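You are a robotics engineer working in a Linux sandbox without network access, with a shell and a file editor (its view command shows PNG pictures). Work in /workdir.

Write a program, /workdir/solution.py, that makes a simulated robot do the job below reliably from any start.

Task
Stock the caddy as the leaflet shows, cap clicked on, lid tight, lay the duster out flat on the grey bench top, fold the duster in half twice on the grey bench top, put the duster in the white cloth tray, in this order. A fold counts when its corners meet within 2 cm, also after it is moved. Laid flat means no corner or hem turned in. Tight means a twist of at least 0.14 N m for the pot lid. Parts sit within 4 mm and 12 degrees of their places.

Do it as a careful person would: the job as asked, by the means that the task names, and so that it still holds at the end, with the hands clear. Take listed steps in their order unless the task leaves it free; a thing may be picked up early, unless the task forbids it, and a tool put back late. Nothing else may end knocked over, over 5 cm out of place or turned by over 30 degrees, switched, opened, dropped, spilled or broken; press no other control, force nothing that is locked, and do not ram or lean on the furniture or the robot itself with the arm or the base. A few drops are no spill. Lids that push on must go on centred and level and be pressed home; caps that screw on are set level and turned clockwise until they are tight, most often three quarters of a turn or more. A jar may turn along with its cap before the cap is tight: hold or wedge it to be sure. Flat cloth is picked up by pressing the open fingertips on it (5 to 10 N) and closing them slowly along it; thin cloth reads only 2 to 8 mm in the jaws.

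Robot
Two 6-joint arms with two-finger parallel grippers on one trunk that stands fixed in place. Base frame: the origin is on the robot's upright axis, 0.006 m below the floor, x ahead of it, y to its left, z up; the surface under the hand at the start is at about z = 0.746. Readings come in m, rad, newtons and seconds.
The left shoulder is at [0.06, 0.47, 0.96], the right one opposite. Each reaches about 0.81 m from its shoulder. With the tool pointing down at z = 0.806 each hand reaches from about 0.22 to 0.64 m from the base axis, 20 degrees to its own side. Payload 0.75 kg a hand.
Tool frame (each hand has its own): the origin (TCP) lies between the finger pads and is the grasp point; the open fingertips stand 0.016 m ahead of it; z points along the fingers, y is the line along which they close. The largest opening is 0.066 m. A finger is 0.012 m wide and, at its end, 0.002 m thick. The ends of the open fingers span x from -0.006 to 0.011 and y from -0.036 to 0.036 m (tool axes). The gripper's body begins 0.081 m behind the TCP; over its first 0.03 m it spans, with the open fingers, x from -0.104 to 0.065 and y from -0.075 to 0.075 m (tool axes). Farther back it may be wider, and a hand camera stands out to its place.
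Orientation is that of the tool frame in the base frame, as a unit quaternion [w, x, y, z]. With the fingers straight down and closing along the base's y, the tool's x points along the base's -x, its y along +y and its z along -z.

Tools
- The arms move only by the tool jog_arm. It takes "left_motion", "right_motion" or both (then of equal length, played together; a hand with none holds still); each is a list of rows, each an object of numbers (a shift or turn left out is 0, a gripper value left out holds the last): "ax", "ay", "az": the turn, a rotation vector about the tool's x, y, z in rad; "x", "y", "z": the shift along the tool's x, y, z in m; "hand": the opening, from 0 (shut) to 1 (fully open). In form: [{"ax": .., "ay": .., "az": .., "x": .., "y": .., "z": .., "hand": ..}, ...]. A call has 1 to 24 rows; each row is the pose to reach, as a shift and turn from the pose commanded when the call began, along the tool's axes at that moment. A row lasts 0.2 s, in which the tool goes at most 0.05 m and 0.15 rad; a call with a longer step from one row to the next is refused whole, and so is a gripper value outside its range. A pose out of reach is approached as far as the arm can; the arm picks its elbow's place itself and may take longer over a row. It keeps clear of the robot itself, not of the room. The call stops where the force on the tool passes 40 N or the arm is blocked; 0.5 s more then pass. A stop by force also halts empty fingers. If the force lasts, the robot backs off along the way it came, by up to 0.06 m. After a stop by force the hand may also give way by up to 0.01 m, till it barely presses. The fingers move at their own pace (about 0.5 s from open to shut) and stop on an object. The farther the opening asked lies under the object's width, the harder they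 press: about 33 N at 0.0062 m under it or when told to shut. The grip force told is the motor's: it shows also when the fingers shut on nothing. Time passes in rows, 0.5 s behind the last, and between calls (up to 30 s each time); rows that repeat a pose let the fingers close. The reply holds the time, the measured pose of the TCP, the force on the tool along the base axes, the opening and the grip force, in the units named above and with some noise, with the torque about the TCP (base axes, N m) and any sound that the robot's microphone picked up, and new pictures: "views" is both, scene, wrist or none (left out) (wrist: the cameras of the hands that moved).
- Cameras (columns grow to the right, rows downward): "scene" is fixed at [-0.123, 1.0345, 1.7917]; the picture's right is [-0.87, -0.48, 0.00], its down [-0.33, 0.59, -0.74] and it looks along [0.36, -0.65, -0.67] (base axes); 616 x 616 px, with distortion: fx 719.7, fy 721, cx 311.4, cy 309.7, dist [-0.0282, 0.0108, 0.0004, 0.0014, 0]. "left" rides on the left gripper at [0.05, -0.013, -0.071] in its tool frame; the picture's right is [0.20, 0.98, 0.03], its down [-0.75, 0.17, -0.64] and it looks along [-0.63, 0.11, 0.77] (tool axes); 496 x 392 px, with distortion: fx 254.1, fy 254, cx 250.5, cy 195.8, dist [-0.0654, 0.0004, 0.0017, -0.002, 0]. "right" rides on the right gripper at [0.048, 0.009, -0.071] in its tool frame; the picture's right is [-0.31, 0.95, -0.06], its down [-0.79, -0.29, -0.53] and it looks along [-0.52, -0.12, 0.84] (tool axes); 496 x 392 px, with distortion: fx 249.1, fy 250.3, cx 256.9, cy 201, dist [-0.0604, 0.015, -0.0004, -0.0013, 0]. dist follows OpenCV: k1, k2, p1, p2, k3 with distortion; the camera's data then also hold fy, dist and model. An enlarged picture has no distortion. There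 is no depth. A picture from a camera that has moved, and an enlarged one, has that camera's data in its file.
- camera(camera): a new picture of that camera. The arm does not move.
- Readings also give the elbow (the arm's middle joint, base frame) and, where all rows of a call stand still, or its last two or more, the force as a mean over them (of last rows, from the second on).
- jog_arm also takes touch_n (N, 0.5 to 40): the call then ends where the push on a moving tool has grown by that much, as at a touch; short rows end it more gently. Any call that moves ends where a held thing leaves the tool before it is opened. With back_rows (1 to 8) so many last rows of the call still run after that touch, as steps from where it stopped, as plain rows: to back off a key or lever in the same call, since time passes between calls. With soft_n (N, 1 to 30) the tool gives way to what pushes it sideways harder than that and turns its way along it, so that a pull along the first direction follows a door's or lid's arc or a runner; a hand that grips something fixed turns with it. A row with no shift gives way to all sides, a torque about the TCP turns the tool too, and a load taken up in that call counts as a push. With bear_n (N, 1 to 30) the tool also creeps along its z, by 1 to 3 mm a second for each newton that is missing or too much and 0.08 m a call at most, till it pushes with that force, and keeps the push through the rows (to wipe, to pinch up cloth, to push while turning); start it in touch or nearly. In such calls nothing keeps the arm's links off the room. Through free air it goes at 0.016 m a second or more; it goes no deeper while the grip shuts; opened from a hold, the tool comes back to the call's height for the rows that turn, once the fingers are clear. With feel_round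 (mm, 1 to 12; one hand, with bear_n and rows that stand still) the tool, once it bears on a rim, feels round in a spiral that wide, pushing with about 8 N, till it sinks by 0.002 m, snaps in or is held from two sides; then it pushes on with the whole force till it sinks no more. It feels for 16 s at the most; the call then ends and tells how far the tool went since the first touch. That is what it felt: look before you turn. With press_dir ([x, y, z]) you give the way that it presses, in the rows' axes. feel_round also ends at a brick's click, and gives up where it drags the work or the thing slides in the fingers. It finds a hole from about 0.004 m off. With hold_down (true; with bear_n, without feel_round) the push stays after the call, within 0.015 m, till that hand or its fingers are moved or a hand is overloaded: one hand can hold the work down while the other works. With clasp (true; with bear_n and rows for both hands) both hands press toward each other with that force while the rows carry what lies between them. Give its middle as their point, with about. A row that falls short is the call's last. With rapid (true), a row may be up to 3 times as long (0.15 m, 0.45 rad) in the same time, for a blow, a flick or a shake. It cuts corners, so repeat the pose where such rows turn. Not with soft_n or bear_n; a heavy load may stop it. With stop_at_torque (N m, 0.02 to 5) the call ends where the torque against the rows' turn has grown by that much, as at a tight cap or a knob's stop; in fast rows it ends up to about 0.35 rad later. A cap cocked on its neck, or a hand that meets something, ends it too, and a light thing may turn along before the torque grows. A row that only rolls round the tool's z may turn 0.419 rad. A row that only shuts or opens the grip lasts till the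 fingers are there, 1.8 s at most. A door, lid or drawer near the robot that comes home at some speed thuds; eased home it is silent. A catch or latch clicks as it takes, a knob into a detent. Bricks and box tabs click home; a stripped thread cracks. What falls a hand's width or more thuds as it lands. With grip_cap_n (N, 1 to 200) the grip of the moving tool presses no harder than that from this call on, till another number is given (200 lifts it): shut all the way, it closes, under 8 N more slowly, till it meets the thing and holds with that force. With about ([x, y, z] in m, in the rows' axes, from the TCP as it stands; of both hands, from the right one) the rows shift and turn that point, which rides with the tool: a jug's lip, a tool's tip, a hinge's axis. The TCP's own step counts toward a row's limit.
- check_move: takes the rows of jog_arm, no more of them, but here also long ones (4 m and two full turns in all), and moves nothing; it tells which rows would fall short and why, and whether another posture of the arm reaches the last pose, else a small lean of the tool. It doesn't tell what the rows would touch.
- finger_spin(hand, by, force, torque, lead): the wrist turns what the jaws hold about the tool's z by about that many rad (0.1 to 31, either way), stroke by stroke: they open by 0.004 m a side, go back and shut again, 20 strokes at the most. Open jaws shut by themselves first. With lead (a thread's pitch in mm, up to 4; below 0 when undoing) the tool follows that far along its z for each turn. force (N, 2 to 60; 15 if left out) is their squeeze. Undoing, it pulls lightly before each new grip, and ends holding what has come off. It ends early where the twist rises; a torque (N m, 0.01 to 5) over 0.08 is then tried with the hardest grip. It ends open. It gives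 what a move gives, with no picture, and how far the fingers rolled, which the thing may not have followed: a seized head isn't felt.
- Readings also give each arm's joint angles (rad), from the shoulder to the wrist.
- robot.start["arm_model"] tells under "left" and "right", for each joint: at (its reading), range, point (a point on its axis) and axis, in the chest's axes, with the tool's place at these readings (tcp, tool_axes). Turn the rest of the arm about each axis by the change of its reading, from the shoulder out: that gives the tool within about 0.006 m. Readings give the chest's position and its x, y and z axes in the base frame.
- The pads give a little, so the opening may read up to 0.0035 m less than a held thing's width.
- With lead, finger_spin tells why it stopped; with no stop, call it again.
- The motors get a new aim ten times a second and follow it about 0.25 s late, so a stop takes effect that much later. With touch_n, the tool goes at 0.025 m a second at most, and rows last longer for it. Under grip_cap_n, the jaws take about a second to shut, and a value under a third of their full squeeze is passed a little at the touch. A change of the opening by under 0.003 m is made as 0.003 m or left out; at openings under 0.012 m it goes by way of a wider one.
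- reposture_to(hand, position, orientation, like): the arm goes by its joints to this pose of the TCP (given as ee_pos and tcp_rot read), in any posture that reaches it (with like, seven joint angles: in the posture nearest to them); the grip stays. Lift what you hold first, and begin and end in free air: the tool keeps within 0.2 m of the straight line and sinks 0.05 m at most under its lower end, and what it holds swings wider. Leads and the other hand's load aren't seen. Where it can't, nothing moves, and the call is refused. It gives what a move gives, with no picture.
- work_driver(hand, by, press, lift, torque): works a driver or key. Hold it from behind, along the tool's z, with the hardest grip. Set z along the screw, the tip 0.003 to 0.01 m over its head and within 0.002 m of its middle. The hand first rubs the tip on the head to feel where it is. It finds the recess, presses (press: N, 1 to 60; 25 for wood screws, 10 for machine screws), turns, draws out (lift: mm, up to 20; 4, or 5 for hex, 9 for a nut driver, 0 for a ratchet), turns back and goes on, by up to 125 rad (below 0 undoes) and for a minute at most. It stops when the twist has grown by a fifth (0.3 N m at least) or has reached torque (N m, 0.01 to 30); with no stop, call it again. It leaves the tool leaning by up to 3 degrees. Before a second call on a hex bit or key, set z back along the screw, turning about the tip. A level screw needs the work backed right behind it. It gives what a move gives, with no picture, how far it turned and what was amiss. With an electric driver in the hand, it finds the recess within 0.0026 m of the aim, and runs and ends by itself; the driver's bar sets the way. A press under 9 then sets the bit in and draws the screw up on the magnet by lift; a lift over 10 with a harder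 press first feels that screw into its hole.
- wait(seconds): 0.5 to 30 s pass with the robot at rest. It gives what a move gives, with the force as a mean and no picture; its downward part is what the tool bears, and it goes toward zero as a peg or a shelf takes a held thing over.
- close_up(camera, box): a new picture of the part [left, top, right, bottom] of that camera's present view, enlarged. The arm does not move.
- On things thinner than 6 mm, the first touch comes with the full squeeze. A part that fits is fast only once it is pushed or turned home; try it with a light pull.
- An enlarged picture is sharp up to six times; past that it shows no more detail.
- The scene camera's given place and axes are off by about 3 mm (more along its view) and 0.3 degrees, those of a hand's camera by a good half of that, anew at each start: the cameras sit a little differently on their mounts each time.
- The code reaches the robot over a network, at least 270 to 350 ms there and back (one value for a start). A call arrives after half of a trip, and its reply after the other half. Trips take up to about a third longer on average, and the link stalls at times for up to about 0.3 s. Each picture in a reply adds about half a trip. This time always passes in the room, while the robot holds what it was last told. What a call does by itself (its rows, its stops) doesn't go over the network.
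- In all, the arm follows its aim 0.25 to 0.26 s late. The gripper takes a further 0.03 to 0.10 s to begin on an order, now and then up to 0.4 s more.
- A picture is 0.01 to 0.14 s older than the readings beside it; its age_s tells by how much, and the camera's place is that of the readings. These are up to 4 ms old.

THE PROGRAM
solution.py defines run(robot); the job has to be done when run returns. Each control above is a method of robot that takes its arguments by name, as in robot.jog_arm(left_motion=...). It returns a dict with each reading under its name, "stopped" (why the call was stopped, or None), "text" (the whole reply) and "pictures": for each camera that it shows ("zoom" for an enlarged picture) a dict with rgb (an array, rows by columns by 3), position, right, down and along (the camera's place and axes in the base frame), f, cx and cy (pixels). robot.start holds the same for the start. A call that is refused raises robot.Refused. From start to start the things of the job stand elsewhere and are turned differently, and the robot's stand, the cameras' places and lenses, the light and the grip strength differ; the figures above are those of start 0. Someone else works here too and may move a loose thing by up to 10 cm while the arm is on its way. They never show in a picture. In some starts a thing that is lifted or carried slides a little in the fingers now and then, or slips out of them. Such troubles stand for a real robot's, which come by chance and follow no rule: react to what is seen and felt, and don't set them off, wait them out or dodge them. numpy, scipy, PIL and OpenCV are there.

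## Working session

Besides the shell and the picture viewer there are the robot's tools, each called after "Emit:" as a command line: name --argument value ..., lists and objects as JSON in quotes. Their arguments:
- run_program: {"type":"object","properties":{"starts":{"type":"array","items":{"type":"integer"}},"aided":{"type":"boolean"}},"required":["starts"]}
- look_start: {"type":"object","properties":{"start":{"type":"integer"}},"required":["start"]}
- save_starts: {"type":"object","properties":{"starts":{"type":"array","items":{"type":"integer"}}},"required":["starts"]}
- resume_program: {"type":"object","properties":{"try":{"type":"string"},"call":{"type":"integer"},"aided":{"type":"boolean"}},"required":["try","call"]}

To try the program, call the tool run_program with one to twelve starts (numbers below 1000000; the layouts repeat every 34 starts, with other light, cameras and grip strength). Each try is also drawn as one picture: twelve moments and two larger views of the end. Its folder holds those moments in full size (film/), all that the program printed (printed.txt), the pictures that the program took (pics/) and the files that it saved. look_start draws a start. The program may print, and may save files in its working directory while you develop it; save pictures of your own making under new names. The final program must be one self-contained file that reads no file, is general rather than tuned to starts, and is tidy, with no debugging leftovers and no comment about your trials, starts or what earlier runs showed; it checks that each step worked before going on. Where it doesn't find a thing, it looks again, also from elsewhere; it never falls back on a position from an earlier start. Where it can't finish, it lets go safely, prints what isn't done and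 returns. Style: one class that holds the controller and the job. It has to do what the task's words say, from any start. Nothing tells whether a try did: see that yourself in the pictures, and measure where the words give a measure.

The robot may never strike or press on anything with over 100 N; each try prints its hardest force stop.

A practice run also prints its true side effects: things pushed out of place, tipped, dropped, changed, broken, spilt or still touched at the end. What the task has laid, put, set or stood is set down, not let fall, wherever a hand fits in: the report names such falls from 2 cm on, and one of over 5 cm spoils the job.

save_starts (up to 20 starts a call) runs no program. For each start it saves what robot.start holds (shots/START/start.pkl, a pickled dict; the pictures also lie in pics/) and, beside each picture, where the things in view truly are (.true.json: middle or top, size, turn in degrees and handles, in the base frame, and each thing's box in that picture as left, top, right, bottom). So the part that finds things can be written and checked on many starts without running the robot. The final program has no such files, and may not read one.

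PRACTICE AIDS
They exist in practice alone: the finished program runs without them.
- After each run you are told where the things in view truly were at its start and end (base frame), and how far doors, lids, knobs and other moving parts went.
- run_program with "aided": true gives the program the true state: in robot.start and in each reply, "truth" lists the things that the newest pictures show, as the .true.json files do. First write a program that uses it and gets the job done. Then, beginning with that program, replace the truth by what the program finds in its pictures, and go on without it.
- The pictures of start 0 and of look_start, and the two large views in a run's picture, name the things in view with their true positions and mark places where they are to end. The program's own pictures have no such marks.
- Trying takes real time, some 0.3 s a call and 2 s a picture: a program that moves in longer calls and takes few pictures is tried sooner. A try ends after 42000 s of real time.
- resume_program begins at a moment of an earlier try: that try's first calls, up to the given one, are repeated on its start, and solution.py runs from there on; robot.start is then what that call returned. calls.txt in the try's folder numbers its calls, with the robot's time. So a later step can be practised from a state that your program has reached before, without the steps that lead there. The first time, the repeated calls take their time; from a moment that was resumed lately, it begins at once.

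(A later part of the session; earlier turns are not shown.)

View /workdir/tmp/o.png

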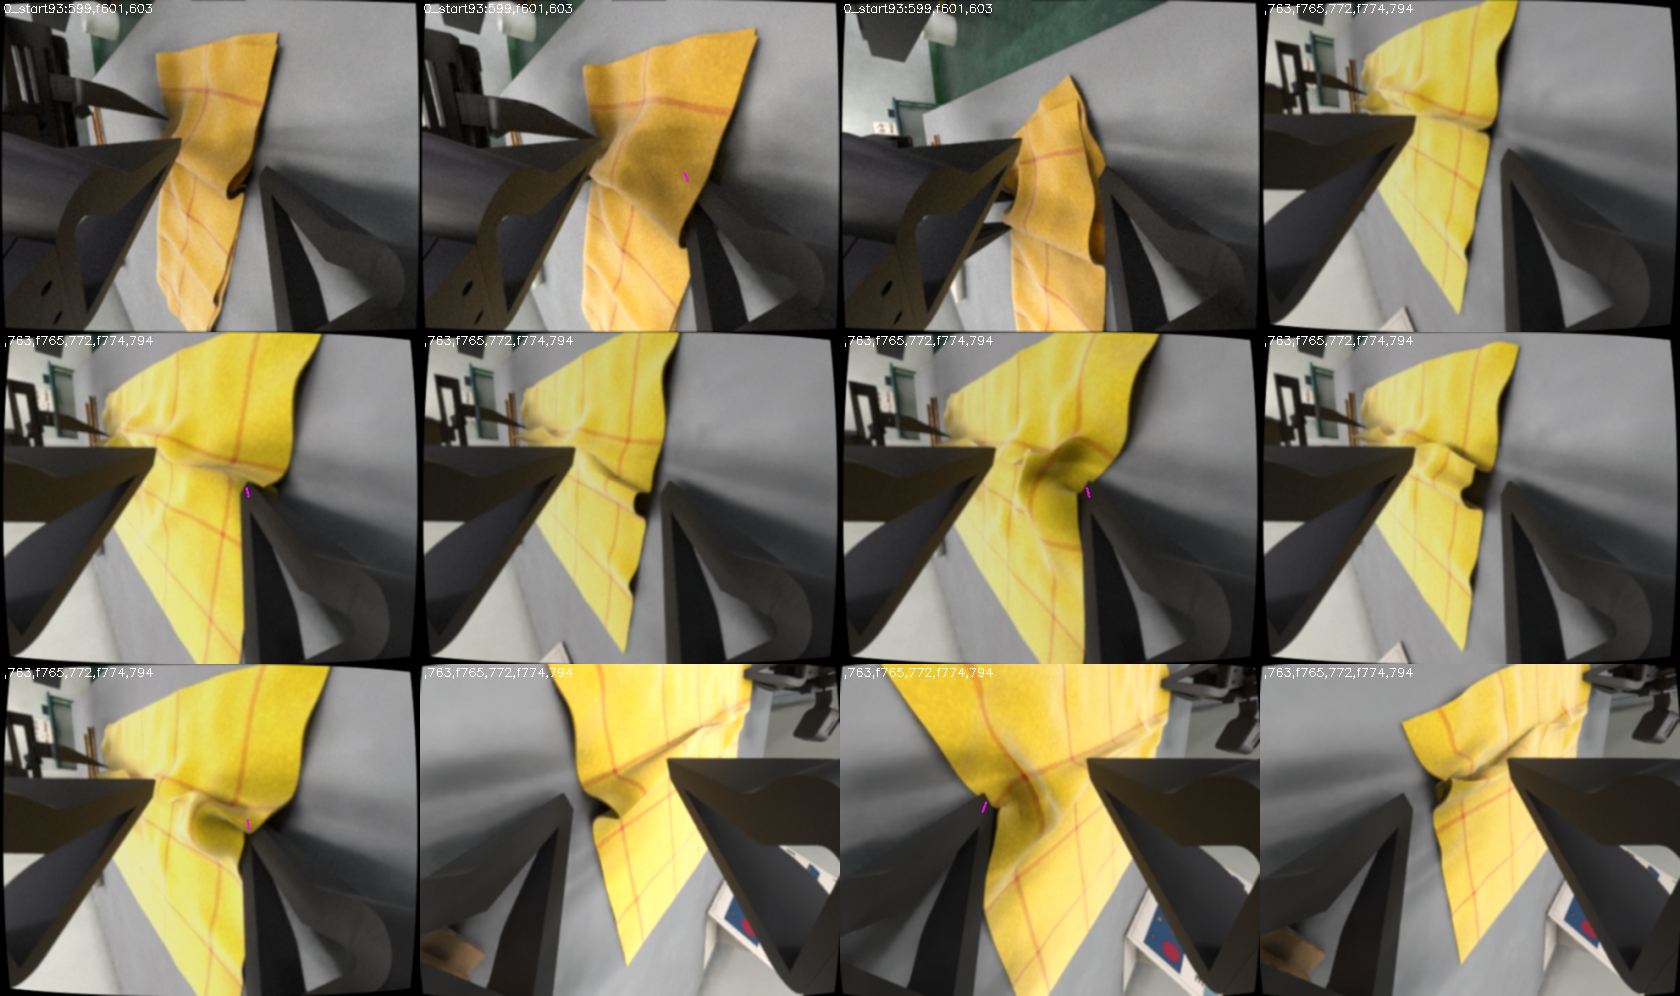

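```bash
cd /workdir && cat dev/util.py; python dev/show.py hand_points tint look hover outlook | cut -c1-170; grep -n "^TIPS\|^PADS\|PLATFORM\|JOINT_LOW\|JOINT_HIGH\|FRICTION_LAG\|STIFFNESS\|GRAVITY_LAG\|SWEEP_RANGE" src/10_head.py
```

```text
import sys,glob,json,pickle;sys.path[:0]=['/workdir/dev','/workdir/tmp']
from lib import *
from mont import mont
def views(run):
    """call number -> (view loader, log entry)"""
    run=sorted(glob.glob(f'/workdir/runs/{run}*'),key=len)[0];log=pickle.load(open(run+'/log.pkl','rb'))
    fs=sorted(glob.glob(run+'/pics/*.png'),key=lambda f:int(f.split('/')[-1].split('_')[0]));ls=[l for l in log if l['control'] in('camera','close_up')]
    fs=fs[len(fs)-len(ls):]
    return {l['n']:(f,l) for f,l in zip(fs,ls)}
def load(e):
    f,l=e;p=json.load(open(f[:-3]+'json'));p['rgb']=cv2.imread(f)[...,::-1];return make_view(p,l['frame'],l['grey'])
def state(run,name=''):
    run=sorted(glob.glob(f'/workdir/runs/{run}*'),key=len)[0];f=sorted(glob.glob(f'{run}/state_*{name}.pkl'),key=lambda f:int(f.split('state_')[1].split('_')[0]))[-1]
    j=Dev.__new__(Dev);j.__dict__.update(pickle.load(open(f,'rb')));j.note=print;return j
def bgr(im): return (im*150).clip(0,255).astype(np.uint8)[...,::-1].copy()
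def topdown(v,c,half=.25,cell=.001): return bgr(sample(v['image'],project(v,level_grid(np.array(c),half,cell)[::-1,::-1].transpose(1,0,2))))
def hand_points(width):
    """Points on the hand's surface, in tool axes, at this opening."""
    sections = np.array([(-0.06, -0.026, 0.027, 0.007, 0.028), (-0.04, -0.026, 0.027, 0.007, 0.026),
                         (-0.02, -0.017, 0.016, 0.004, 0.019), (-0.003, -0.009, 0.012, 0.0, 0.01),
                         (0.007, -0.005, 0.01, 0.0, 0.005), (TIP, 0.0, 0.007, 0.0, 0.002)])
    half = []
    for z in np.arange(TIP, -0.06, -0.0065):
        back, front, inner, outer = (np.interp(z, sections[:, 0], column) for column in sections.T[1:])
        half += [(x, width / 2 + outer, z) for x in np.linspace(back, front, int((front - back) / 0.008) + 2)]
        half += [(x, width / 2 + y, z) for x in (back, front) for y in (inner, (inner + outer) / 2)]
    half += itertools.product((-0.022, 0.0, 0.022), (0.0, 0.025, 0.05, 0.076), (-0.073, -0.098))
    half += itertools.product((0.045, 0.064), (0.0, 0.027), (-0.072, -0.09))
    half += [(x, y, z) for y in (0.0, 0.025) for x, z in
             [(-0.04, -0.086), (-0.07, -0.112), (-0.09, -0.103), (-0.106, -0.096), (-0.116, -0.118),
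              (-0.075, -0.137), (-0.035, -0.17), (0.03, -0.17)]]
    return np.vstack([half, np.array(half) * [1, -1, 1]])
def tint(view, colour):
    """How well each pixel fits a colour, from 0 to 1."""
    if colour not in view:
        hue, saturation, value = cv2.split(view["hsv"])
        if colour == "black":
            share = ramp(value, 0.48, 0.34) * ramp(saturation * value, 0.14, 0.08)
        elif colour == "light":
            share = 2 * np.clip(value * (1 - saturation) - 0.8, 0, 1)
        elif colour == "grey":
            share = ramp(value, 0.45, 0.62) * ramp(saturation, 0.2, 0.1)
        elif colour == "slate":
            share = ramp(value, 0.08, 0.16) * ramp(value, 1.25, 1.05) * ramp(saturation, 0.3, 0.15)
        else:
            middle, spread, least = HUES[colour]
            saturation = saturation + 0.3 * np.maximum(value - 1.5, 0)
            share = (ramp(np.abs((hue - middle + 180) % 360 - 180), spread + 4, spread - 4)
                     * ramp(saturation, least - 0.07, least + 0.07) * ramp(saturation * value, 0.03, 0.08))
            if colour == "blue":
                share = share * saturation * value
                strong = share[share > 0.15]
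                share = np.minimum(share / (np.percentile(strong, 80) if strong.size > 30 else 1.0), 1.2)
        view[colour] = share.astype(np.float32)
    return view[colour]
    def look(self, camera, points=None, margin=6):
        """A new view of a camera: all of it, or enlarged on some points."""
        if points is None:
            picture = self.call("camera", camera=camera)["pictures"][camera]
        else:
            size = np.array(self.wide[camera]["rgb"].shape[1::-1])
            pixels = np.clip(self.wide_pixels(camera, points), 0, size)
            half = np.clip(np.ptp(pixels, axis=0) / 2 + margin, size / 12, size / 2 - 1)
            middle = np.clip((pixels.min(0) + pixels.max(0)) / 2, half, size - 1 - half)
            box = [int(value) for value in np.r_[middle - half, middle + half]]
            picture = self.call("close_up", camera=camera, box=box)["pictures"]["zoom"]
        grey = self.grey[camera, points is not None]
        if camera == "scene":
            return make_view(picture, self.scene_frame, grey)
        tool = camera_pose(picture) @ inverse(self.told_mount[camera])
        self.q[camera] = self.sharpen(camera, self.q[camera], tool)
        return make_view(picture, self.camera_frame(camera), grey)
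    def hover(self, hand, target, distance, yaw=0.0):
        q = self.outlook(hand, target, distance, yaw)
        if q is not None:
            self.travel(hand, q, OPENING)
        return q is not None
    def outlook(self, hand, target, distance, yaw=0.0):
        """A posture from which a hand's camera sees a place as nearly from above as the arm allows, or None."""
        way = bearing(target - SHOULDER[hand])
        for lean in np.arange(0, 1.3, 0.1):
            q = self.posture(hand, self.viewing_pose(hand, target, pointing_down(way + yaw, lean, way),
                                                     distance * (1 + 0.4 * lean)))
            if joint_room(q) > 0.05 and self.clearance(hand, q) > 0.03:
                return q
        return None
24:JOINT_LOW = np.array([-2.2, -1.2, 0.5, -2.85, 0.22, -2.85])
25:JOINT_HIGH = np.array([2.2, 1.14, 2.72, 2.85, 2.0, 2.85])
26:SWEEP_RANGE = np.array([[-2.2, -1.2, 0.6, -2.92, 0.15, -2.92], [2.2, 1.18, 2.79, 2.92, 2.03, 2.92]])
28:FRICTION_LAG = np.array([0.0025, 0.012, 0.0075, 0.005, 0.004, 0.0035])
29:GRAVITY_LAG = np.array([0.0, 0.01, 0.008, 0.0, 0.003, 0.0])
30:STIFFNESS = np.array([150.0, 265.0, 227.0, 78.0, 37.0, 10.0])
31:PLATFORM_EDGE, PLATFORM_TOP = 0.172, 0.885
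34:TIPS = np.array([0.003, 0.0, TIP])
35:PADS = np.array([0.003, 0.0, 0.01])
255:    return min((q - JOINT_LOW).min(), (JOINT_HIGH - q).min())
```

```bash
cd /workdir && cat > tmp/p1.py <<'EOF'
from dev.util import *
ims=[]
for run,ns in (('120',(599,)),('121',(739,751,763,772,783,794))):
    Vs=views(run);j=state(run)
    for n in ns:
        f,l=Vs[n];v=load(Vs[n]);h=l['args']['camera'];tips=l['tool'][h]@pose(np.eye(3),TIPS);fin=carry(tips,-SENSE[h]*.025*EY)
        l2=Vs[n+2][1];fin2=carry(l2['tool'][h]@pose(np.eye(3),TIPS),-SENSE[h]*.025*EY)
        inw=unit(flat(fin2-fin));al=np.cross(inw,UP)*SENSE[h];print(run,n,h,(fin[2]-j.level)*1e3,(fin2[2]-j.level)*1e3,length(fin2-fin),al,l['q'][h],(v['eye']-fin)@np.array([al,inw,UP]).T)
        o=flat(fin)+j.level*UP+.017*inw
        a,z=np.meshgrid(np.arange(-.06,.06,.0003),np.arange(.04,-.012,-.0003))
        g=o+a[...,None]*al+z[...,None]*UP
        im=bgr(sample(v['image'],project(v,g)));t=(sample(tint(v,'cloth'),project(v,g))*255).astype(np.uint8)
        P=lambda a,z:(int((a+.06)/.0003),int((.04-z)/.0003))
        cv2.line(im,P(-.06,0),P(.06,0),(255,0,0));z0=fin[2]-j.level;cv2.rectangle(im,P(-.0035,z0),P(.0035,z0-.002),(0,0,255));cv2.putText(im,f'{run} {n}',(3,12),0,.45,(255,255,255))
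        ims+=[im,cv2.cvtColor(t,cv2.COLOR_GRAY2BGR)]
while len(ims)%4: ims.append(ims[0]*0)
mont(ims,'tmp/o.png',4)
EOF
export PYTHONPATH=$PYTHONPATH:.; python tmp/p1.py
```

```text
120 599 left 10.592655868117085 3.522650906620517 0.04136474118856532 [ 0.92 -0.39 -0.  ] [ 0.57  0.8   1.63  1.19  0.94 -0.69] [-0.05 -0.04  0.09]
121 739 left 8.420617783206685 3.2992946028679304 0.042673939796762754 [ 0.9  -0.45 -0.  ] [ 0.22  0.81  1.56  0.91  1.23 -0.82] [-0.05 -0.05  0.08]
121 751 left 8.16739731743532 3.3445490068877426 0.04190181411017947 [ 0.92 -0.4  -0.  ] [ 0.22  0.81  1.56  0.91  1.23 -0.82] [-0.04 -0.05  0.08]
121 763 left 6.436991341489451 1.9888402299207408 0.04126185647507336 [ 0.92 -0.38 -0.  ] [ 0.22  0.82  1.57  0.91  1.23 -0.82] [-0.04 -0.05  0.08]
121 772 right 10.603570586062316 3.362399821241868 0.0438278811669824 [ 0.96  0.29 -0.  ] [ 0.44  0.69  1.82  1.29  0.86 -0.76] [-0.05 -0.04  0.08]
121 783 right 10.833263052126508 1.936642641003239 0.0418084383243773 [ 0.96  0.28 -0.  ] [ 0.44  0.69  1.82  1.29  0.87 -0.75] [-0.05 -0.04  0.08]
121 794 right 11.605852904148062 2.165311579548246 0.04212437833594068 [ 0.97  0.25 -0.  ] [ 0.43  0.69  1.82  1.28  0.87 -0.75] [-0.04 -0.04  0.08]
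```

View /workdir/tmp/o.png

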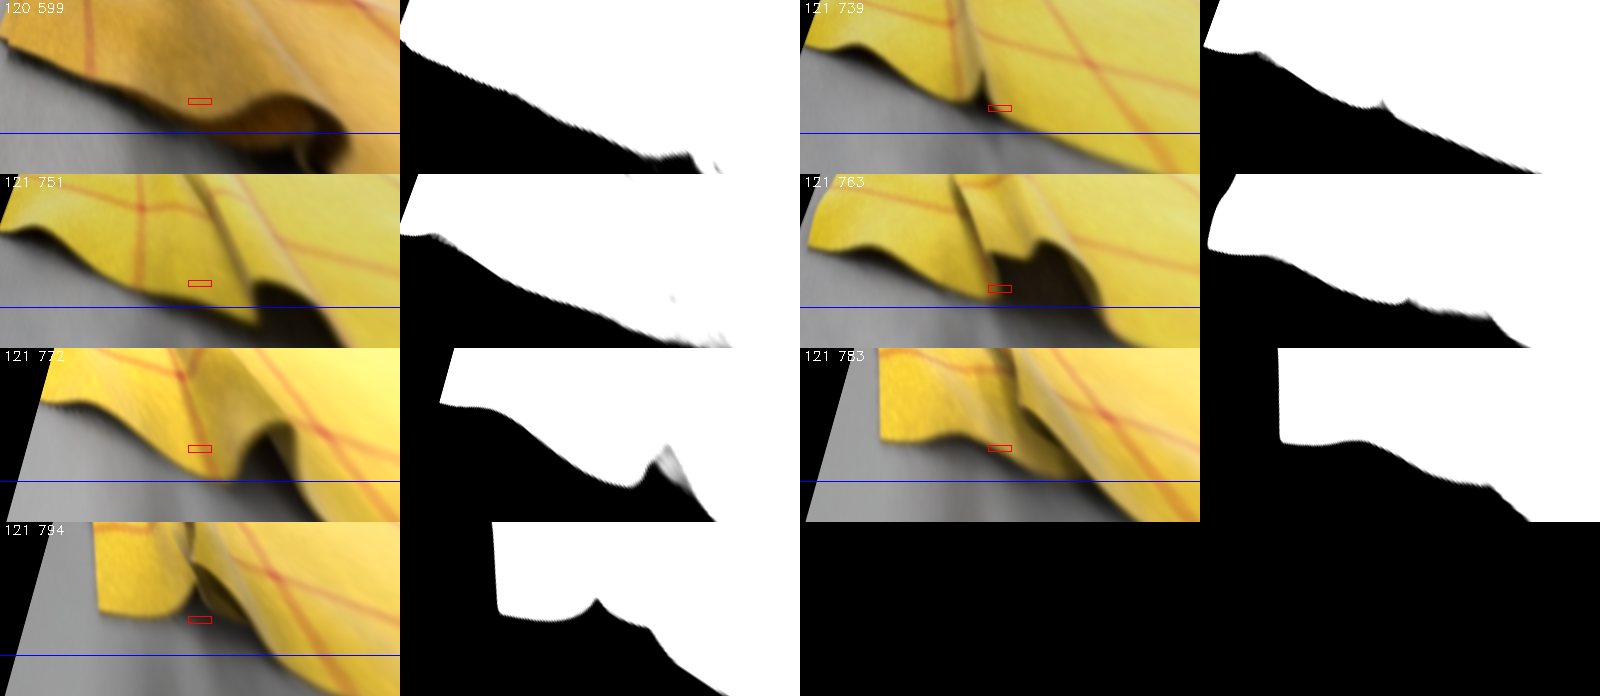

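```bash
cd /workdir && export PYTHONPATH=$PYTHONPATH:.; python - <<'EOF'
from dev.ed import *
sub('tmp/p1.py',"inw=unit(flat(fin2-fin))","inw=about_z(-SENSE[h]*.3)@unit(flat(tips[:3,2]))")
sub('tmp/p1.py',"t=(sample(tint(v,'cloth'),project(v,g))*255).astype(np.uint8)","t=(sample(tint(v,'cloth')*v['hsv'][...,2],project(v,g))*150).clip(0,255).astype(np.uint8)")
EOF
python tmp/p1.py
```

```text
120 599 left 10.592655868117085 3.522650906620517 0.04136474118856532 [ 1.   -0.04 -0.  ] [ 0.57  0.8   1.63  1.19  0.94 -0.69] [-0.03 -0.06  0.09]
121 739 left 8.420617783206685 3.2992946028679304 0.042673939796762754 [ 0.99 -0.12 -0.  ] [ 0.22  0.81  1.56  0.91  1.23 -0.82] [-0.03 -0.06  0.08]
121 751 left 8.16739731743532 3.3445490068877426 0.04190181411017947 [ 0.99 -0.13 -0.  ] [ 0.22  0.81  1.56  0.91  1.23 -0.82] [-0.03 -0.06  0.08]
121 763 left 6.436991341489451 1.9888402299207408 0.04126185647507336 [ 0.99 -0.13 -0.  ] [ 0.22  0.82  1.57  0.91  1.23 -0.82] [-0.03 -0.06  0.08]
121 772 right 10.603570586062316 3.362399821241868 0.0438278811669824 [ 0.99 -0.13  0.  ] [ 0.44  0.69  1.82  1.29  0.86 -0.76] [-0.03 -0.05  0.08]
121 783 right 10.833263052126508 1.936642641003239 0.0418084383243773 [ 0.99 -0.13  0.  ] [ 0.44  0.69  1.82  1.29  0.87 -0.75] [-0.03 -0.05  0.08]
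121 794 right 11.605852904148062 2.165311579548246 0.04212437833594068 [ 0.99 -0.12  0.  ] [ 0.43  0.69  1.82  1.28  0.87 -0.75] [-0.03 -0.05  0.08]
```

View /workdir/tmp/o.png

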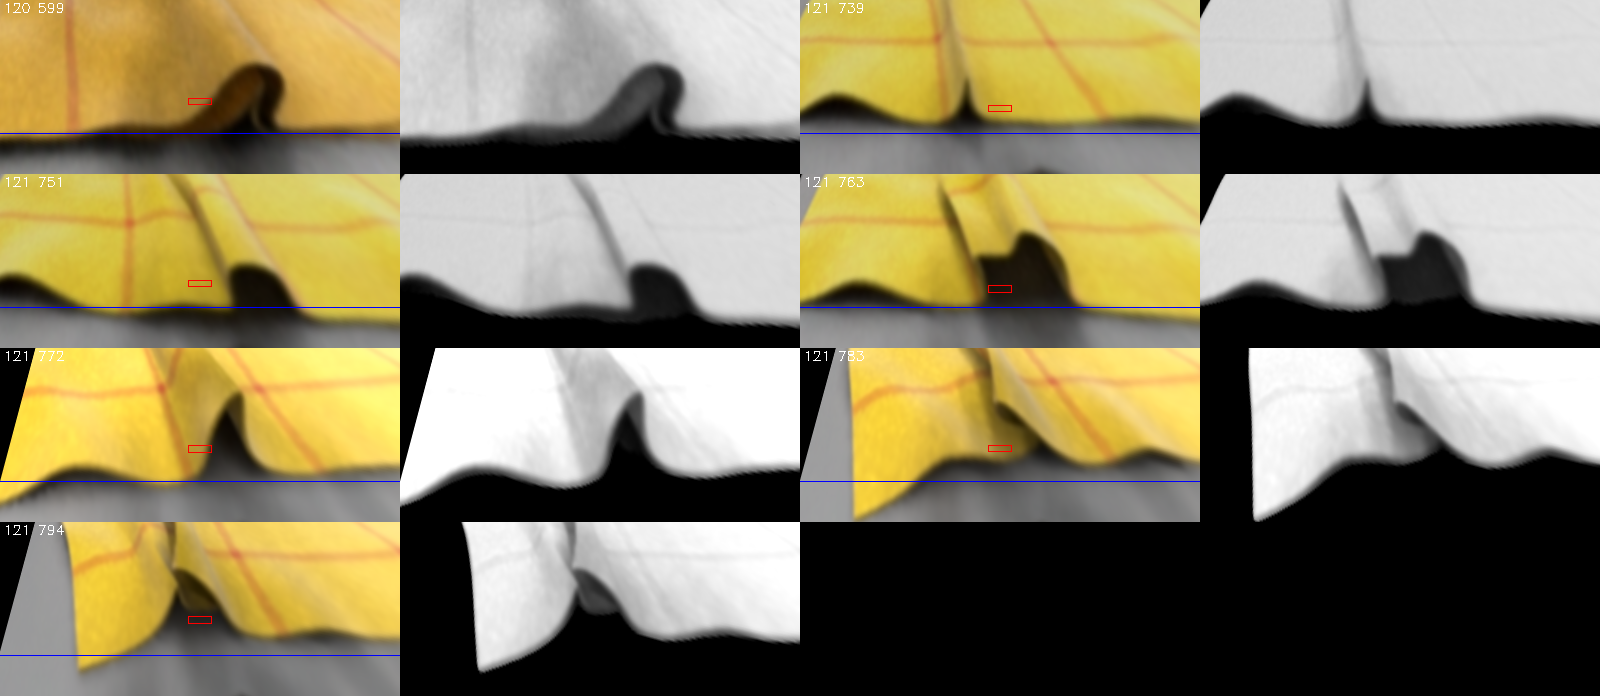

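```bash
cd /workdir && export PYTHONPATH=$PYTHONPATH:.; grep -h GRIP runs/117*/notes.txt | awk '{print $4,$5}' | tr '\n' ';'; cat > tmp/e2.py <<'EOF'
from dev.ed import *
F='src/70_cloth.py'
put(F,'raise_rucks','''    def raise_rucks(self, stances, corners, slack):
        """Push up a ruck in each side of the duster; the fingertips stay on it."""
        outward = {hand: -corners[hand][:3, 0] for hand in stances}
        self.touch_down(self.raised(stances, 0.0, outward, OPENING / 2), OPENING)
        self.stroke(stances, OPENING - slack * np.r_[0, 0, np.linspace(0, 1, 5), 1], 4.5, outward)

    def find_ruck(self, hand, corner):
        """Where the duster's side stands highest off the bench: how far from a corner, how far inward and how high."""
        along, heights = np.arange(0.04, 0.17, 0.0005), np.arange(-0.015, 0.035, 0.0005)
        view, grid = self.look(hand), carry(corner, along[:, None, None] * EX + np.outer(heights, UP))
        lit = sample(tint(view, "cloth") * view["hsv"][..., 2], project(view, grid))
        edge = heights[(lit > 0.12 * lit.max()).argmax(1)]
        foot = np.max([slope * along + (edge - slope * along).min() for slope in np.linspace(-0.2, 0.2, 21)], 0)
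        room = ndimage.gaussian_filter1d(ndimage.minimum_filter1d(edge - foot, 13), 4)
        best = (room * (np.abs(along - 0.105) < 0.035)).argmax()
        eye = carry(inverse(corner), view["eye"])
        im = (sample(view['image'], project(view, grid)) * 150).clip(0, 255).astype(np.uint8); im[range(len(along)), ((foot + room + .015) / .0005).astype(int).clip(0, 99)] = (0, 0, 255); im[best, ::4] = (255, 0, 0); cv2.imwrite(f'fit_{self.n:03d}_ruck.jpg', cv2.resize(im.transpose(1, 0, 2)[::-1, :, ::-1], None, fx=2, fy=2))  #D
        self.note('   ruck', hand, along[best], foot[best], room[best], eye, self.own())  #D
        return along[best], foot[best] * abs(eye[1]) / (eye[2] - foot[best]), room[best]
''')
put(F,'enter_ruck','''    def enter_ruck(self, hand, stance, corner):
        """Take a hand off the ruck that it has raised and put a finger under it; a ruck that is too low is raised more."""
        for again in range(4):
            if again:
                self.hover_over(self.raised({hand: stance}, 0.06), OPENING, True)
                self.raise_rucks({hand: stance}, {hand: corner}, 0.012)
            self.sweep([self.raised({hand: self.tips(hand)}, 0.05)], 0.015, touching=False)
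            outlook = self.side_path({hand: corner}, ENTRY[:2])
            self.hover_over(outlook[0], ENTRY[0, 3], True)
            self.sweep(outlook[1:], 0.012, touching=False)
            along, inward, height = self.find_ruck(hand, corner)
            if height > 0.006:
                entry = self.side_path({hand: corner}, ENTRY[2:-1] + [along - ENTRY[2, 0], inward] @ np.eye(2, 7))
                for stop in entry[:3]:
                    self.sweep([stop], 0.012, touching=False)
                    self.note('   near', (self.tips(hand) - stop[hand])[:3, 3] * 1000, self.force(hand))  #D
                self.sweep(entry[3:], 0.006)
                if self.finger_covered(hand):
                    return True
                self.sweep(entry[-2::-1], 0.012)
        return False
''')
sub(F,"        self.raise_rucks(stances, corners)\n","        self.raise_rucks(stances, corners, 0.017)\n")
sub(F,"for back in np.arange(0.003, 0.012, 0.001)]","for back in np.arange(0.0, 0.009, 0.001)]")
sub('src/10_head.py','HEM_INSET, END_INSET, RUCK_WIDTH = 0.03, 0.02, 0.034','HEM_INSET, END_INSET = 0.03, 0.02')
sub('src/10_head.py','''    (0.1, -0.027, 0.033), (0.1, -0.017, 0.008), (0.1, -0.012, 0.005), (0.1, 0.023, 0.005), (0.085, 0.023, 0.003),
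    (END_INSET, 0.019, 0.003)]])''','''    (0.135, -0.027, 0.033), (0.135, -0.027, 0.01), (0.105, -0.027, 0.005), (0.105, -0.016, 0.004), (0.105, -0.006, 0.004),
    (0.105, 0.013, 0.004), (0.08, 0.023, 0.004), (END_INSET, 0.019, 0.003)]])''')
EOF
python tmp/e2.py; python build.py tmp/r7.py
```

```text
left 0.0017;right 0.0017;left 0.0027;right 0.0025;left 0.002;right 0.0018;left 0.0024;right 0.0028;left 0.0018;right 0.0018;left 0.0;right 0.0021;left 0.002;right 0.002;left 0.0014;right 0.0022;left 0.0;right 0.0;left 0.0018;right 0.0018;left 0.0023;right 0.0073;left 0.002;right 0.002;left 0.0016;right 0.008;left 0.0016;right 0.0018;left 0.0018;right 0.0021;left 0.0017;right 0.0021;left 0.0023;right 0.007;UNKNOWN in_tool
unused: {'work'} set()
```

Emit:
resume_program --try "117_start93" --call 586 --aided true

```text
start 93: the program ran to its end; ended at 1249 s after 46 calls; force stops 0; side effects: none; picture: runs/122_start93/film.png
truly, at the start (base frame, m): care caddy middle [0.518, 0.249, 0.748], turned -74.0 degrees; spray can middle [0.381, 0.37, 0.784], turned -9.0 degrees; grease pot middle [0.303, 0.07, 0.759], turned 112.0 degrees; oil bottle middle [0.371, -0.135, 0.783], turned -174.0 degrees; wire brush middle [0.429, -0.452, 0.752], turned 117.0 degrees; brass rod middle [0.383, -0.44, 0.75], turned -63.0 degrees; polishing stone middle [0.342, -0.428, 0.739], turned 13.0 degrees; can cap middle [0.419, 0.019, 0.747], turned 130.0 degrees; pot lid middle [0.333, 0.244, 0.739], turned 163.0 degrees; duster middle [0.492, -0.08, 0.751], its own corners [[0.401, 0.005, 0.734], [0.403, -0.134, 0.734], [0.571, -0.084, 0.734], [0.519, 0.036, 0.734]], 29% lying open; grey bench top top [0.595, -0.076, 0.733], turned -84.0 degrees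; white cloth tray top [0.681, -0.416, 0.737], turned -91.0 degrees; tool rest middle [0.428, -0.46, 0.739], turned -63.0 degrees
truly, at the end (base frame, m): care caddy middle [0.571, 0.357, 0.748], turned -89.0 degrees; spray can middle [0.588, 0.421, 0.791], turned -16.0 degrees; grease pot middle [0.589, 0.3, 0.766], turned -36.0 degrees; oil bottle middle [0.589, 0.361, 0.79], turned -78.0 degrees; wire brush middle [0.539, 0.42, 0.796], turned 144.0 degrees; brass rod middle [0.54, 0.361, 0.795], turned 55.0 degrees; polishing stone middle [0.54, 0.298, 0.79], turned 91.0 degrees; can cap middle [0.588, 0.421, 0.834], turned 155.0 degrees; pot lid middle [0.589, 0.3, 0.79], turned -94.0 degrees; duster middle [0.495, -0.001, 0.738], its own corners [[0.584, 0.056, 0.739], [0.578, 0.061, 0.734], [0.582, 0.06, 0.735], [0.576, 0.064, 0.738]], 26% lying open; grey bench top top [0.595, -0.076, 0.733], turned -84.0 degrees; white cloth tray top [0.681, -0.416, 0.737], turned -91.0 degrees; tool rest middle [0.427, -0.46, 0.739], turned -63.0 degrees; cloth tray middle [0.681, -0.416, 0.746], turned -91.0 degrees
self.mark('seen')  #D
    ~~~~~~~~~^^^^^^^^
  File "solution.py", line 3005, in mark
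    if not V['looks']: raise KeyError('enough')
                       ^^^^^^^^^^^^^^^^^^^^^^^^
KeyError: 'enough'
```

Emit:
resume_program --try "117_start86" --call 725 --aided true

```text
start 86: the program ran to its end; ended at 1363 s after 48 calls; force stops 0; side effects: none; picture: runs/123_start86/film.png
truly, at the start (base frame, m): care caddy middle [0.677, 0.264, 0.76], turned -112.0 degrees; spray can middle [0.394, 0.281, 0.795], turned -112.0 degrees; grease pot middle [0.512, 0.337, 0.771], turned -109.0 degrees; oil bottle middle [0.427, 0.118, 0.795], turned -106.0 degrees; wire brush middle [0.401, -0.224, 0.764], turned -82.0 degrees; brass rod middle [0.358, -0.212, 0.76], turned -82.0 degrees; polishing stone middle [0.315, -0.198, 0.751], turned -170.0 degrees; can cap middle [0.623, 0.112, 0.758], turned -90.0 degrees; pot lid middle [0.408, 0.374, 0.751], turned -120.0 degrees; duster middle [0.557, -0.104, 0.762], its own corners [[0.514, -0.011, 0.748], [0.455, -0.128, 0.746], [0.632, -0.146, 0.746], [0.649, -0.021, 0.755]], 29% lying open; grey bench top top [0.625, -0.054, 0.745], turned -97.0 degrees; white cloth tray top [0.636, -0.376, 0.749], turned -92.0 degrees; tool rest middle [0.399, -0.255, 0.751], turned -82.0 degrees
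truly, at the end (base frame, m): care caddy middle [0.699, 0.379, 0.76], turned -106.0 degrees; spray can middle [0.734, 0.436, 0.802], turned 136.0 degrees; grease pot middle [0.701, 0.318, 0.778], turned 108.0 degrees; oil bottle middle [0.719, 0.379, 0.802], turned -135.0 degrees; wire brush middle [0.687, 0.448, 0.808], turned 100.0 degrees; brass rod middle [0.672, 0.391, 0.807], turned -24.0 degrees; polishing stone middle [0.653, 0.331, 0.802], turned 75.0 degrees; can cap middle [0.734, 0.436, 0.846], turned -98.0 degrees; pot lid middle [0.701, 0.318, 0.802], turned -16.0 degrees; duster middle [0.51, 0.028, 0.747], its own corners [[0.591, 0.194, 0.75], [0.555, -0.156, 0.75], [0.562, -0.153, 0.746], [0.583, 0.202, 0.746]], 52% lying open; grey bench top top [0.625, -0.054, 0.745], turned -97.0 degrees; white cloth tray top [0.636, -0.376, 0.749], turned -92.0 degrees; tool rest middle [0.4, -0.256, 0.751], turned -82.0 degrees; cloth tray middle [0.636, -0.376, 0.757], turned -92.0 degrees
self.mark('seen')  #D
    ~~~~~~~~~^^^^^^^^
  File "solution.py", line 3005, in mark
    if not V['looks']: raise KeyError('enough')
                       ^^^^^^^^^^^^^^^^^^^^^^^^
KeyError: 'enough'
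```

```bash
cd /workdir && export PYTHONPATH=$PYTHONPATH:.; for d in runs/122* runs/123*; do grep '^\[' $d/notes.txt | sed 's/  */ /g'  | cut -c1-200; done; python tmp/show.py 4 400 runs/12[23]*/fit*ruck.jpg runs/12[23]*/fit*tip.jpg
```

```text
[589 1158.7] cloth area 0.508 sides [360. 140. 352. 140.] dent 12 | (0.5, 14) [[287, 73, 1], [630, 58, 1], [634, 57, 2], [295, 78, 4]] ('GAP', [9, 4, 343, 339, 347, 335])
[589 1158.7] MARK seen real 5 cpu 1
[591 1162.5] aim left [ 0.76 -1.72] 0.9007
[592 1162.5] aim right [1.31 0.9 ] 1.0
[599 1179.8] ruck left 0.1035 -0.0077 0.0151 [0.1 0.08 0.1 ] [[294, 73, 1], [630, 55, 1], [634, 54, 2], [302, 77, 4]]
[600 1182.3] near [-1.51 0.05 -2.06] [ 4.3 -1.9 -3.5]
[601 1183.7] near [-0.26 -0.26 1.89] [-4.7 1.9 2.2]
[602 1185.2] near [ 0.28 -0.18 0.85] [-3.3 2.2 2.8]
[604 1188.1] covered left [1. 1. 1. 1. 1. 1. 1. 1. 1.]
[606 1191.5] slid left 0.026 [[283, 63, 10], [630, 55, 1], [634, 54, 2], [292, 69, 14]]
[611 1204.4] ruck right 0.1065 -0.0096 0.0217 [ 0.1 -0.08 0.1 ] [[285, 65, 11], [630, 55, 1], [634, 54, 2], [294, 67, 21]]
[612 1207.0] near [-0.18 0.52 -1.53] [ 3.8 2.4 -4.3]
[613 1208.5] near [0.28 0.71 0.61] [-3.8 -2.6 2.2]
[614 1210.0] near [-2.39 -0.08 0.58] [-3. -2.4 2.7]
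[616 1212.9] covered right [1. 1. 1. 1. 1. 1. 1. 1. 1.]
[618 1216.3] slid right 0.02 [[285, 65, 11], [630, 55, 1], [634, 54, 2], [294, 67, 21]]
[619 1219.6] GRIP left 0.0025 0.026 [[24, 5, -9], [16, 1, -19]]
[619 1219.6] GRIP right 0.0025 0.02 []
[624 1225.7] cloth track left 2.1593 [584.77 60.74] [ 7. -1.] [[377, 52, 189], [577, 60, 1], [581, 59, 2], [384, 66, 181]]
[624 1225.7] cloth track right 2.1358 [577.38 -79.14] [ 3. -1.] [[377, 52, 189], [577, 60, 1], [581, 59, 2], [384, 66, 181]]
[626 1233.0] SNAP down [[580, 34, 29], [577, 60, 1], [581, 59, 2], [568, 49, 33]] [0.0025, 0.0025] [14, 15]
[626 1233.0] steeper [[0, 0, 0, 0, 0, 0, 0, 0, 0, 0, 0, 0, 0], [0, 0, 0, 0, 0, 0, 0, 0, 0, 0, 0, 0, 0]]
[632 1247.5] cloth area 0.262 sides [185. 144. 172. 143.] dent 6 | (0.26, 20) [[583, 56, 6], [577, 61, 1], [581, 60, 2], [575, 64, 5]] ('GAP', [11, 4, 9, 7, 6, 5])
[632 1247.5] MARK seen real 464 cpu 2
[632 1247.5] Traceback (most recent call last):
[728 1275.8] cloth area 1.01 sides [353. 276. 358. 277.] dent 5 | (1.0, 9) [[354, 231, 1], [316, -122, 1], [587, -152, 1], [621, 200, 1]] 
[728 1275.8] MARK seen real 4 cpu 1
[730 1279.1] aim left [-1.47 0.6 ] 1.0
[731 1279.1] aim right [-1.72 1.56] 0.9974
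[739 1297.8] ruck left 0.0785 -0.012 0.0148 [0.11 0.08 0.09] [[358, 228, 1], [335, -125, 1], [585, -153, 1], [619, 199, 1]]
[740 1300.5] near [ 0.09 0.12 -1.76] [ 5.1 -1.3 -4.5]
[741 1301.9] near [ 1.38 -0.54 1.39] [-1. 0. -2.4]
[742 1303.3] near [1.61 0.31 1.85] [ 0.8 0.6 -1.6]
[744 1306.1] covered left [1. 1. 1. 1. 1. 1. 1. 1. 1.]
[746 1308.5] slid left 0.018 [[350, 223, 6], [335, -125, 1], [585, -153, 1], [619, 199, 1]]
[752 1322.0] ruck right 0.0835 -0.0139 0.0166 [ 0.11 -0.08 0.1 ] [[351, 219, 18], [319, -123, 1], [586, -153, 1], [619, 199, 1]]
[753 1324.7] near [-1.21 0.34 -0.94] [ 3.6 1.7 -3.7]
[754 1326.1] near [1.27 0.15 2.32] [-2.1 -1.1 1.6]
[755 1327.5] near [ 0.07 -0.55 -0.2 ] [-1.7 -1.8 2. ]
[757 1330.3] covered right [1. 1. 1. 1. 1. 1. 1. 1. 1.]
[759 1332.9] slid right 0.018 [[351, 219, 18], [315, -116, 14], [586, -153, 1], [619, 199, 1]]
[760 1336.0] GRIP left 0.0019 0.018 [[15, -1, -15]]
[760 1336.0] GRIP right 0.0019 0.018 [[13, -2, -22]]
[765 1341.2] cloth track left 1.0682 [591.19 205.2 ] [ 6. -1.] [[432, 216, 140], [399, -125, 143], [559, -147, 1], [590, 202, 1]]
[765 1341.2] cloth track right 2.0924 [ 558.69 -147.18] [13. 2.] [[432, 216, 140], [399, -125, 143], [559, -147, 1], [590, 202, 1]]
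[767 1347.3] SNAP down [[580, 190, 23], [553, -145, 28], [565, -150, 1], [586, 200, 1]] [0.0019, 0.0019] [8, 9]
[767 1347.3] steeper [[0, 0, 0, 0, 0, 0, 0, 0, 0, 0, 0, 0, 0], [1, 0, 0, 0, 0, 0, 0, 0, 0, 0, 0, 0, 1]]
[773 1361.7] cloth area 0.517 sides [359. 142. 363. 137.] dent 10 | (0.52, 15) [[590, 195, 5], [557, -155, 5], [564, -152, 1], [582, 203, 1]] ('GAP', [12, 8, 351, 355, 347, 358])
[773 1361.7] MARK seen real 396 cpu 2
[773 1361.7] Traceback (most recent call last):
```

View /workdir/tmp/o.png

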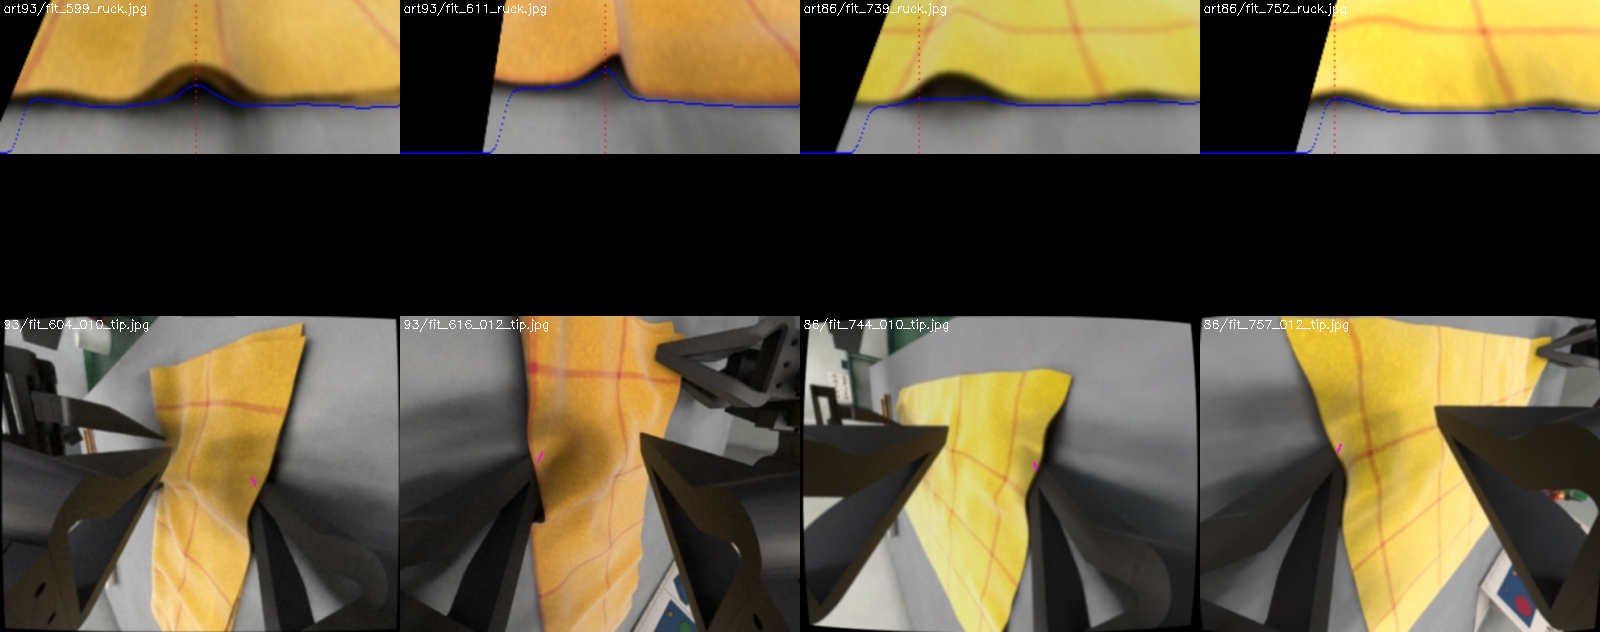

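```bash
cd /workdir && export PYTHONPATH=$PYTHONPATH:.; cat > tmp/e3.py <<'EOF'
from dev.ed import *
F='src/70_cloth.py'
put(F,'find_ruck','''    def find_ruck(self, hand, corner):
        """Where the duster's side stands highest off the bench: how far from a corner, how far inward and how high."""
        along, heights = np.arange(0.04, 0.17, 0.0005), np.arange(-0.015, 0.035, 0.0005)
        view, grid = self.look(hand), carry(corner, along[:, None, None] * EX + np.outer(heights, UP))
        lit = sample(tint(view, "cloth") * view["hsv"][..., 1:].prod(2), project(view, grid))
        cloth = lit > 0.2 * lit.max()
        if cloth.any(1).mean() < 0.5:
            raise RuntimeError("the duster is not where it was")
        along, edge = along[cloth.any(1)], heights[cloth.argmax(1)][cloth.any(1)]
        foot = np.max([slope * along + np.percentile(edge - slope * along, 5) for slope in np.linspace(-0.2, 0.2, 21)], 0)
        room = ndimage.gaussian_filter1d(ndimage.minimum_filter1d(edge - foot, 13), 4)
        best, eye = (room * (np.abs(along - 0.1) < 0.04)).argmax(), carry(inverse(corner), view["eye"])
        im = (sample(view['image'], project(view, grid)) * 150).clip(0, 255).astype(np.uint8)[cloth.any(1)]; im[range(len(along)), ((foot + room + .015) / .0005).astype(int).clip(0, 99)] = (0, 0, 255); im[best, ::4] = (255, 0, 0); cv2.imwrite(f'fit_{self.n:03d}_ruck.jpg', cv2.resize(im.transpose(1, 0, 2)[::-1, :, ::-1], None, fx=2, fy=2))  #D
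        self.note('   ruck', hand, along[best], foot[best], room[best], self.own())  #D
        return along[best], foot[best] * abs(eye[1]) / (eye[2] - foot[best]), room[best]
''')
sub(F,"self.raise_rucks(stances, corners, 0.017)","self.raise_rucks(stances, corners, 0.022 - 0.004 * self.folds)")
sub(F,"self.raise_rucks({hand: stance}, {hand: corner}, 0.012)","self.raise_rucks({hand: stance}, {hand: corner}, 0.018 + 0.004 * again)")
sub(F,"if height > 0.006:","if height > 0.004:")
sub('src/10_head.py',"(0.135, -0.027, 0.033), (0.135, -0.027, 0.01)","(0.12, -0.027, 0.033), (0.12, -0.027, 0.012)")
EOF
python tmp/e3.py; f(){ awk -v a=$2 -v b=$3 '{n=substr($1,2)+0; if(n>=a&&n<=b)print}' runs/117_start$1/notes.txt | sed 's/  */ /g' | cut -c1-210; echo; }; f 92 595 660;  python tmp/show.py 4 400 117_start92:608,611,613,620,f626,f656
```

```text
[595 1135.3] cloth area 0.524 sides [361. 140. 363. 142.] dent 8 | (0.51, 15) [[272, 73, 1], [621, 52, 7], [618, 56, 2], [265, 58, 1]] ('GAP', [16, 7, 349, 353, 346, 356])
[595 1135.3] MARK seen real 1971 cpu 67
[597 1139.2] aim left [-0.35 -2.55] 0.9348
[598 1139.2] aim right [1.05 3. ] 0.6957
[602 1149.8] go 0.0 -4 0.018 0.0258
[608 1165.3] slid left 0.023 [[264, 65, 8], [613, 49, 7], [611, 52, 2], [258, 48, 1]]
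[611 1171.7] slid right 0.023 [[268, 67, 19], [613, 49, 7], [611, 52, 2], [260, 55, 1]]
[613 1174.9] SNAP left [[268, 67, 19], [613, 49, 7], [611, 52, 2], [260, 55, 1]] 0.0016 89 [ 2.8 -2. -1.3]
[613 1174.9] GRIP left 0.0016 0.023 [[17, 2, -18], [23, 5, 4]]
[613 1174.9] GRIP right 0.008 0.023 []
[618 1181.5] cloth track left 2.1503 [562.89 63.56] [-5. 4.] [[363, 66, 185], [559, 57, 7], [556, 60, 2], [349, -82, 86]]
[618 1181.5] cloth track right 2.1833 [561.95 -77.35] [1. 3.] [[363, 66, 185], [559, 57, 7], [556, 60, 2], [349, -82, 86]]
[620 1188.5] SNAP down [[552, 53, 31], [558, 57, 7], [556, 60, 2], [460, -76, 10]] [0.0016, 0.0024] [14, 15]
[620 1188.5] steeper [[0, 0, 0, 0, 0, 0, 0, 0, 0, 0, 0, 0, 0], [0, 0, 0, 0, 0, 0, 0, 0, 0, 0, 0, 0, 0]]
[626 1202.9] cloth area 0.269 sides [181. 144. 180. 148.] dent 9 | (0.26, 26) [[569, 53, 2], [560, 55, 1], [557, 57, 1], [463, -77, 10]] ('GAP', [167, 3, 9, 163, 12, 164])
[626 1202.9] MARK seen real 2216 cpu 69
[626 1202.9] MARK folded real 2216 cpu 69
[629 1207.8] tray 0.7719 ('vs truth', [3.8, 0.5, -0.5], -93.0, 0) 86.6267
[632 1213.9] cloth area 0.268 sides [180. 143. 180. 149.] dent 8 | (0.26, 26) [[569, 53, 2], [560, 55, 1], [557, 57, 1], [463, -77, 10]] ('GAP', [167, 3, 9, 163, 12, 164])
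[635 1220.9] aim right [-0.06 1.13] 1.0
[640 1236.2] RESYNC right [-11.09 -5.58 51.39 -8.31 -16.1 -6.94]
[643 1239.9] cloth area 0.26 sides [180. 144. 177. 141.] dent 9 | (0.26, 21) [[298, -67, 1], [306, -72, 1], [308, -75, 1], [452, -6, 9]] ('GAP', [165, 3, 9, 159, 12, 160])
[643 1239.9] tow 0.0144 [array([ 0.45, -0.09]), array([ 0.59, -0.17]), array([ 0.7 , -0.25]), array([ 0.65, -0.39])] lean 0.7
[645 1244.7] aim right [5.19 4.7 ] 1.0
[649 1253.3] pinch right 0.048 3.0 0.0076 [ 4.3 3.1 -2. ] [3.37 0.62 3.26] [456.98 -84.51] lean 0.7059
[650 1253.3] SNAP gripped [[289, -58, 1], [296, -63, 1], [298, -67, 1], [447, -3, 5]] [0.066, 0.0076] [289, 8]
[654 1267.2] RESYNC right [ -1.35 4.11 15.55 33.78 3.83 -22.31]
[656 1269.9] cloth area 0.249 sides [180. 136. 175. 140.] dent 8 | (0.26, 25) [[609, -231, 7], [608, -237, 6], [607, -241, 5], [724, -352, 7]] ('GAP', [166, 4, 6, 161, 10, 163])
[656 1269.9] in tray -0.0167
[656 1269.9] MARK away real 2441 cpu 72
[658 1277.5] track [0.53] True [-0.55 0.32 -0. ] ('vs truth', [-1.9, 0.1, -0.0], -41.0, 0)
```

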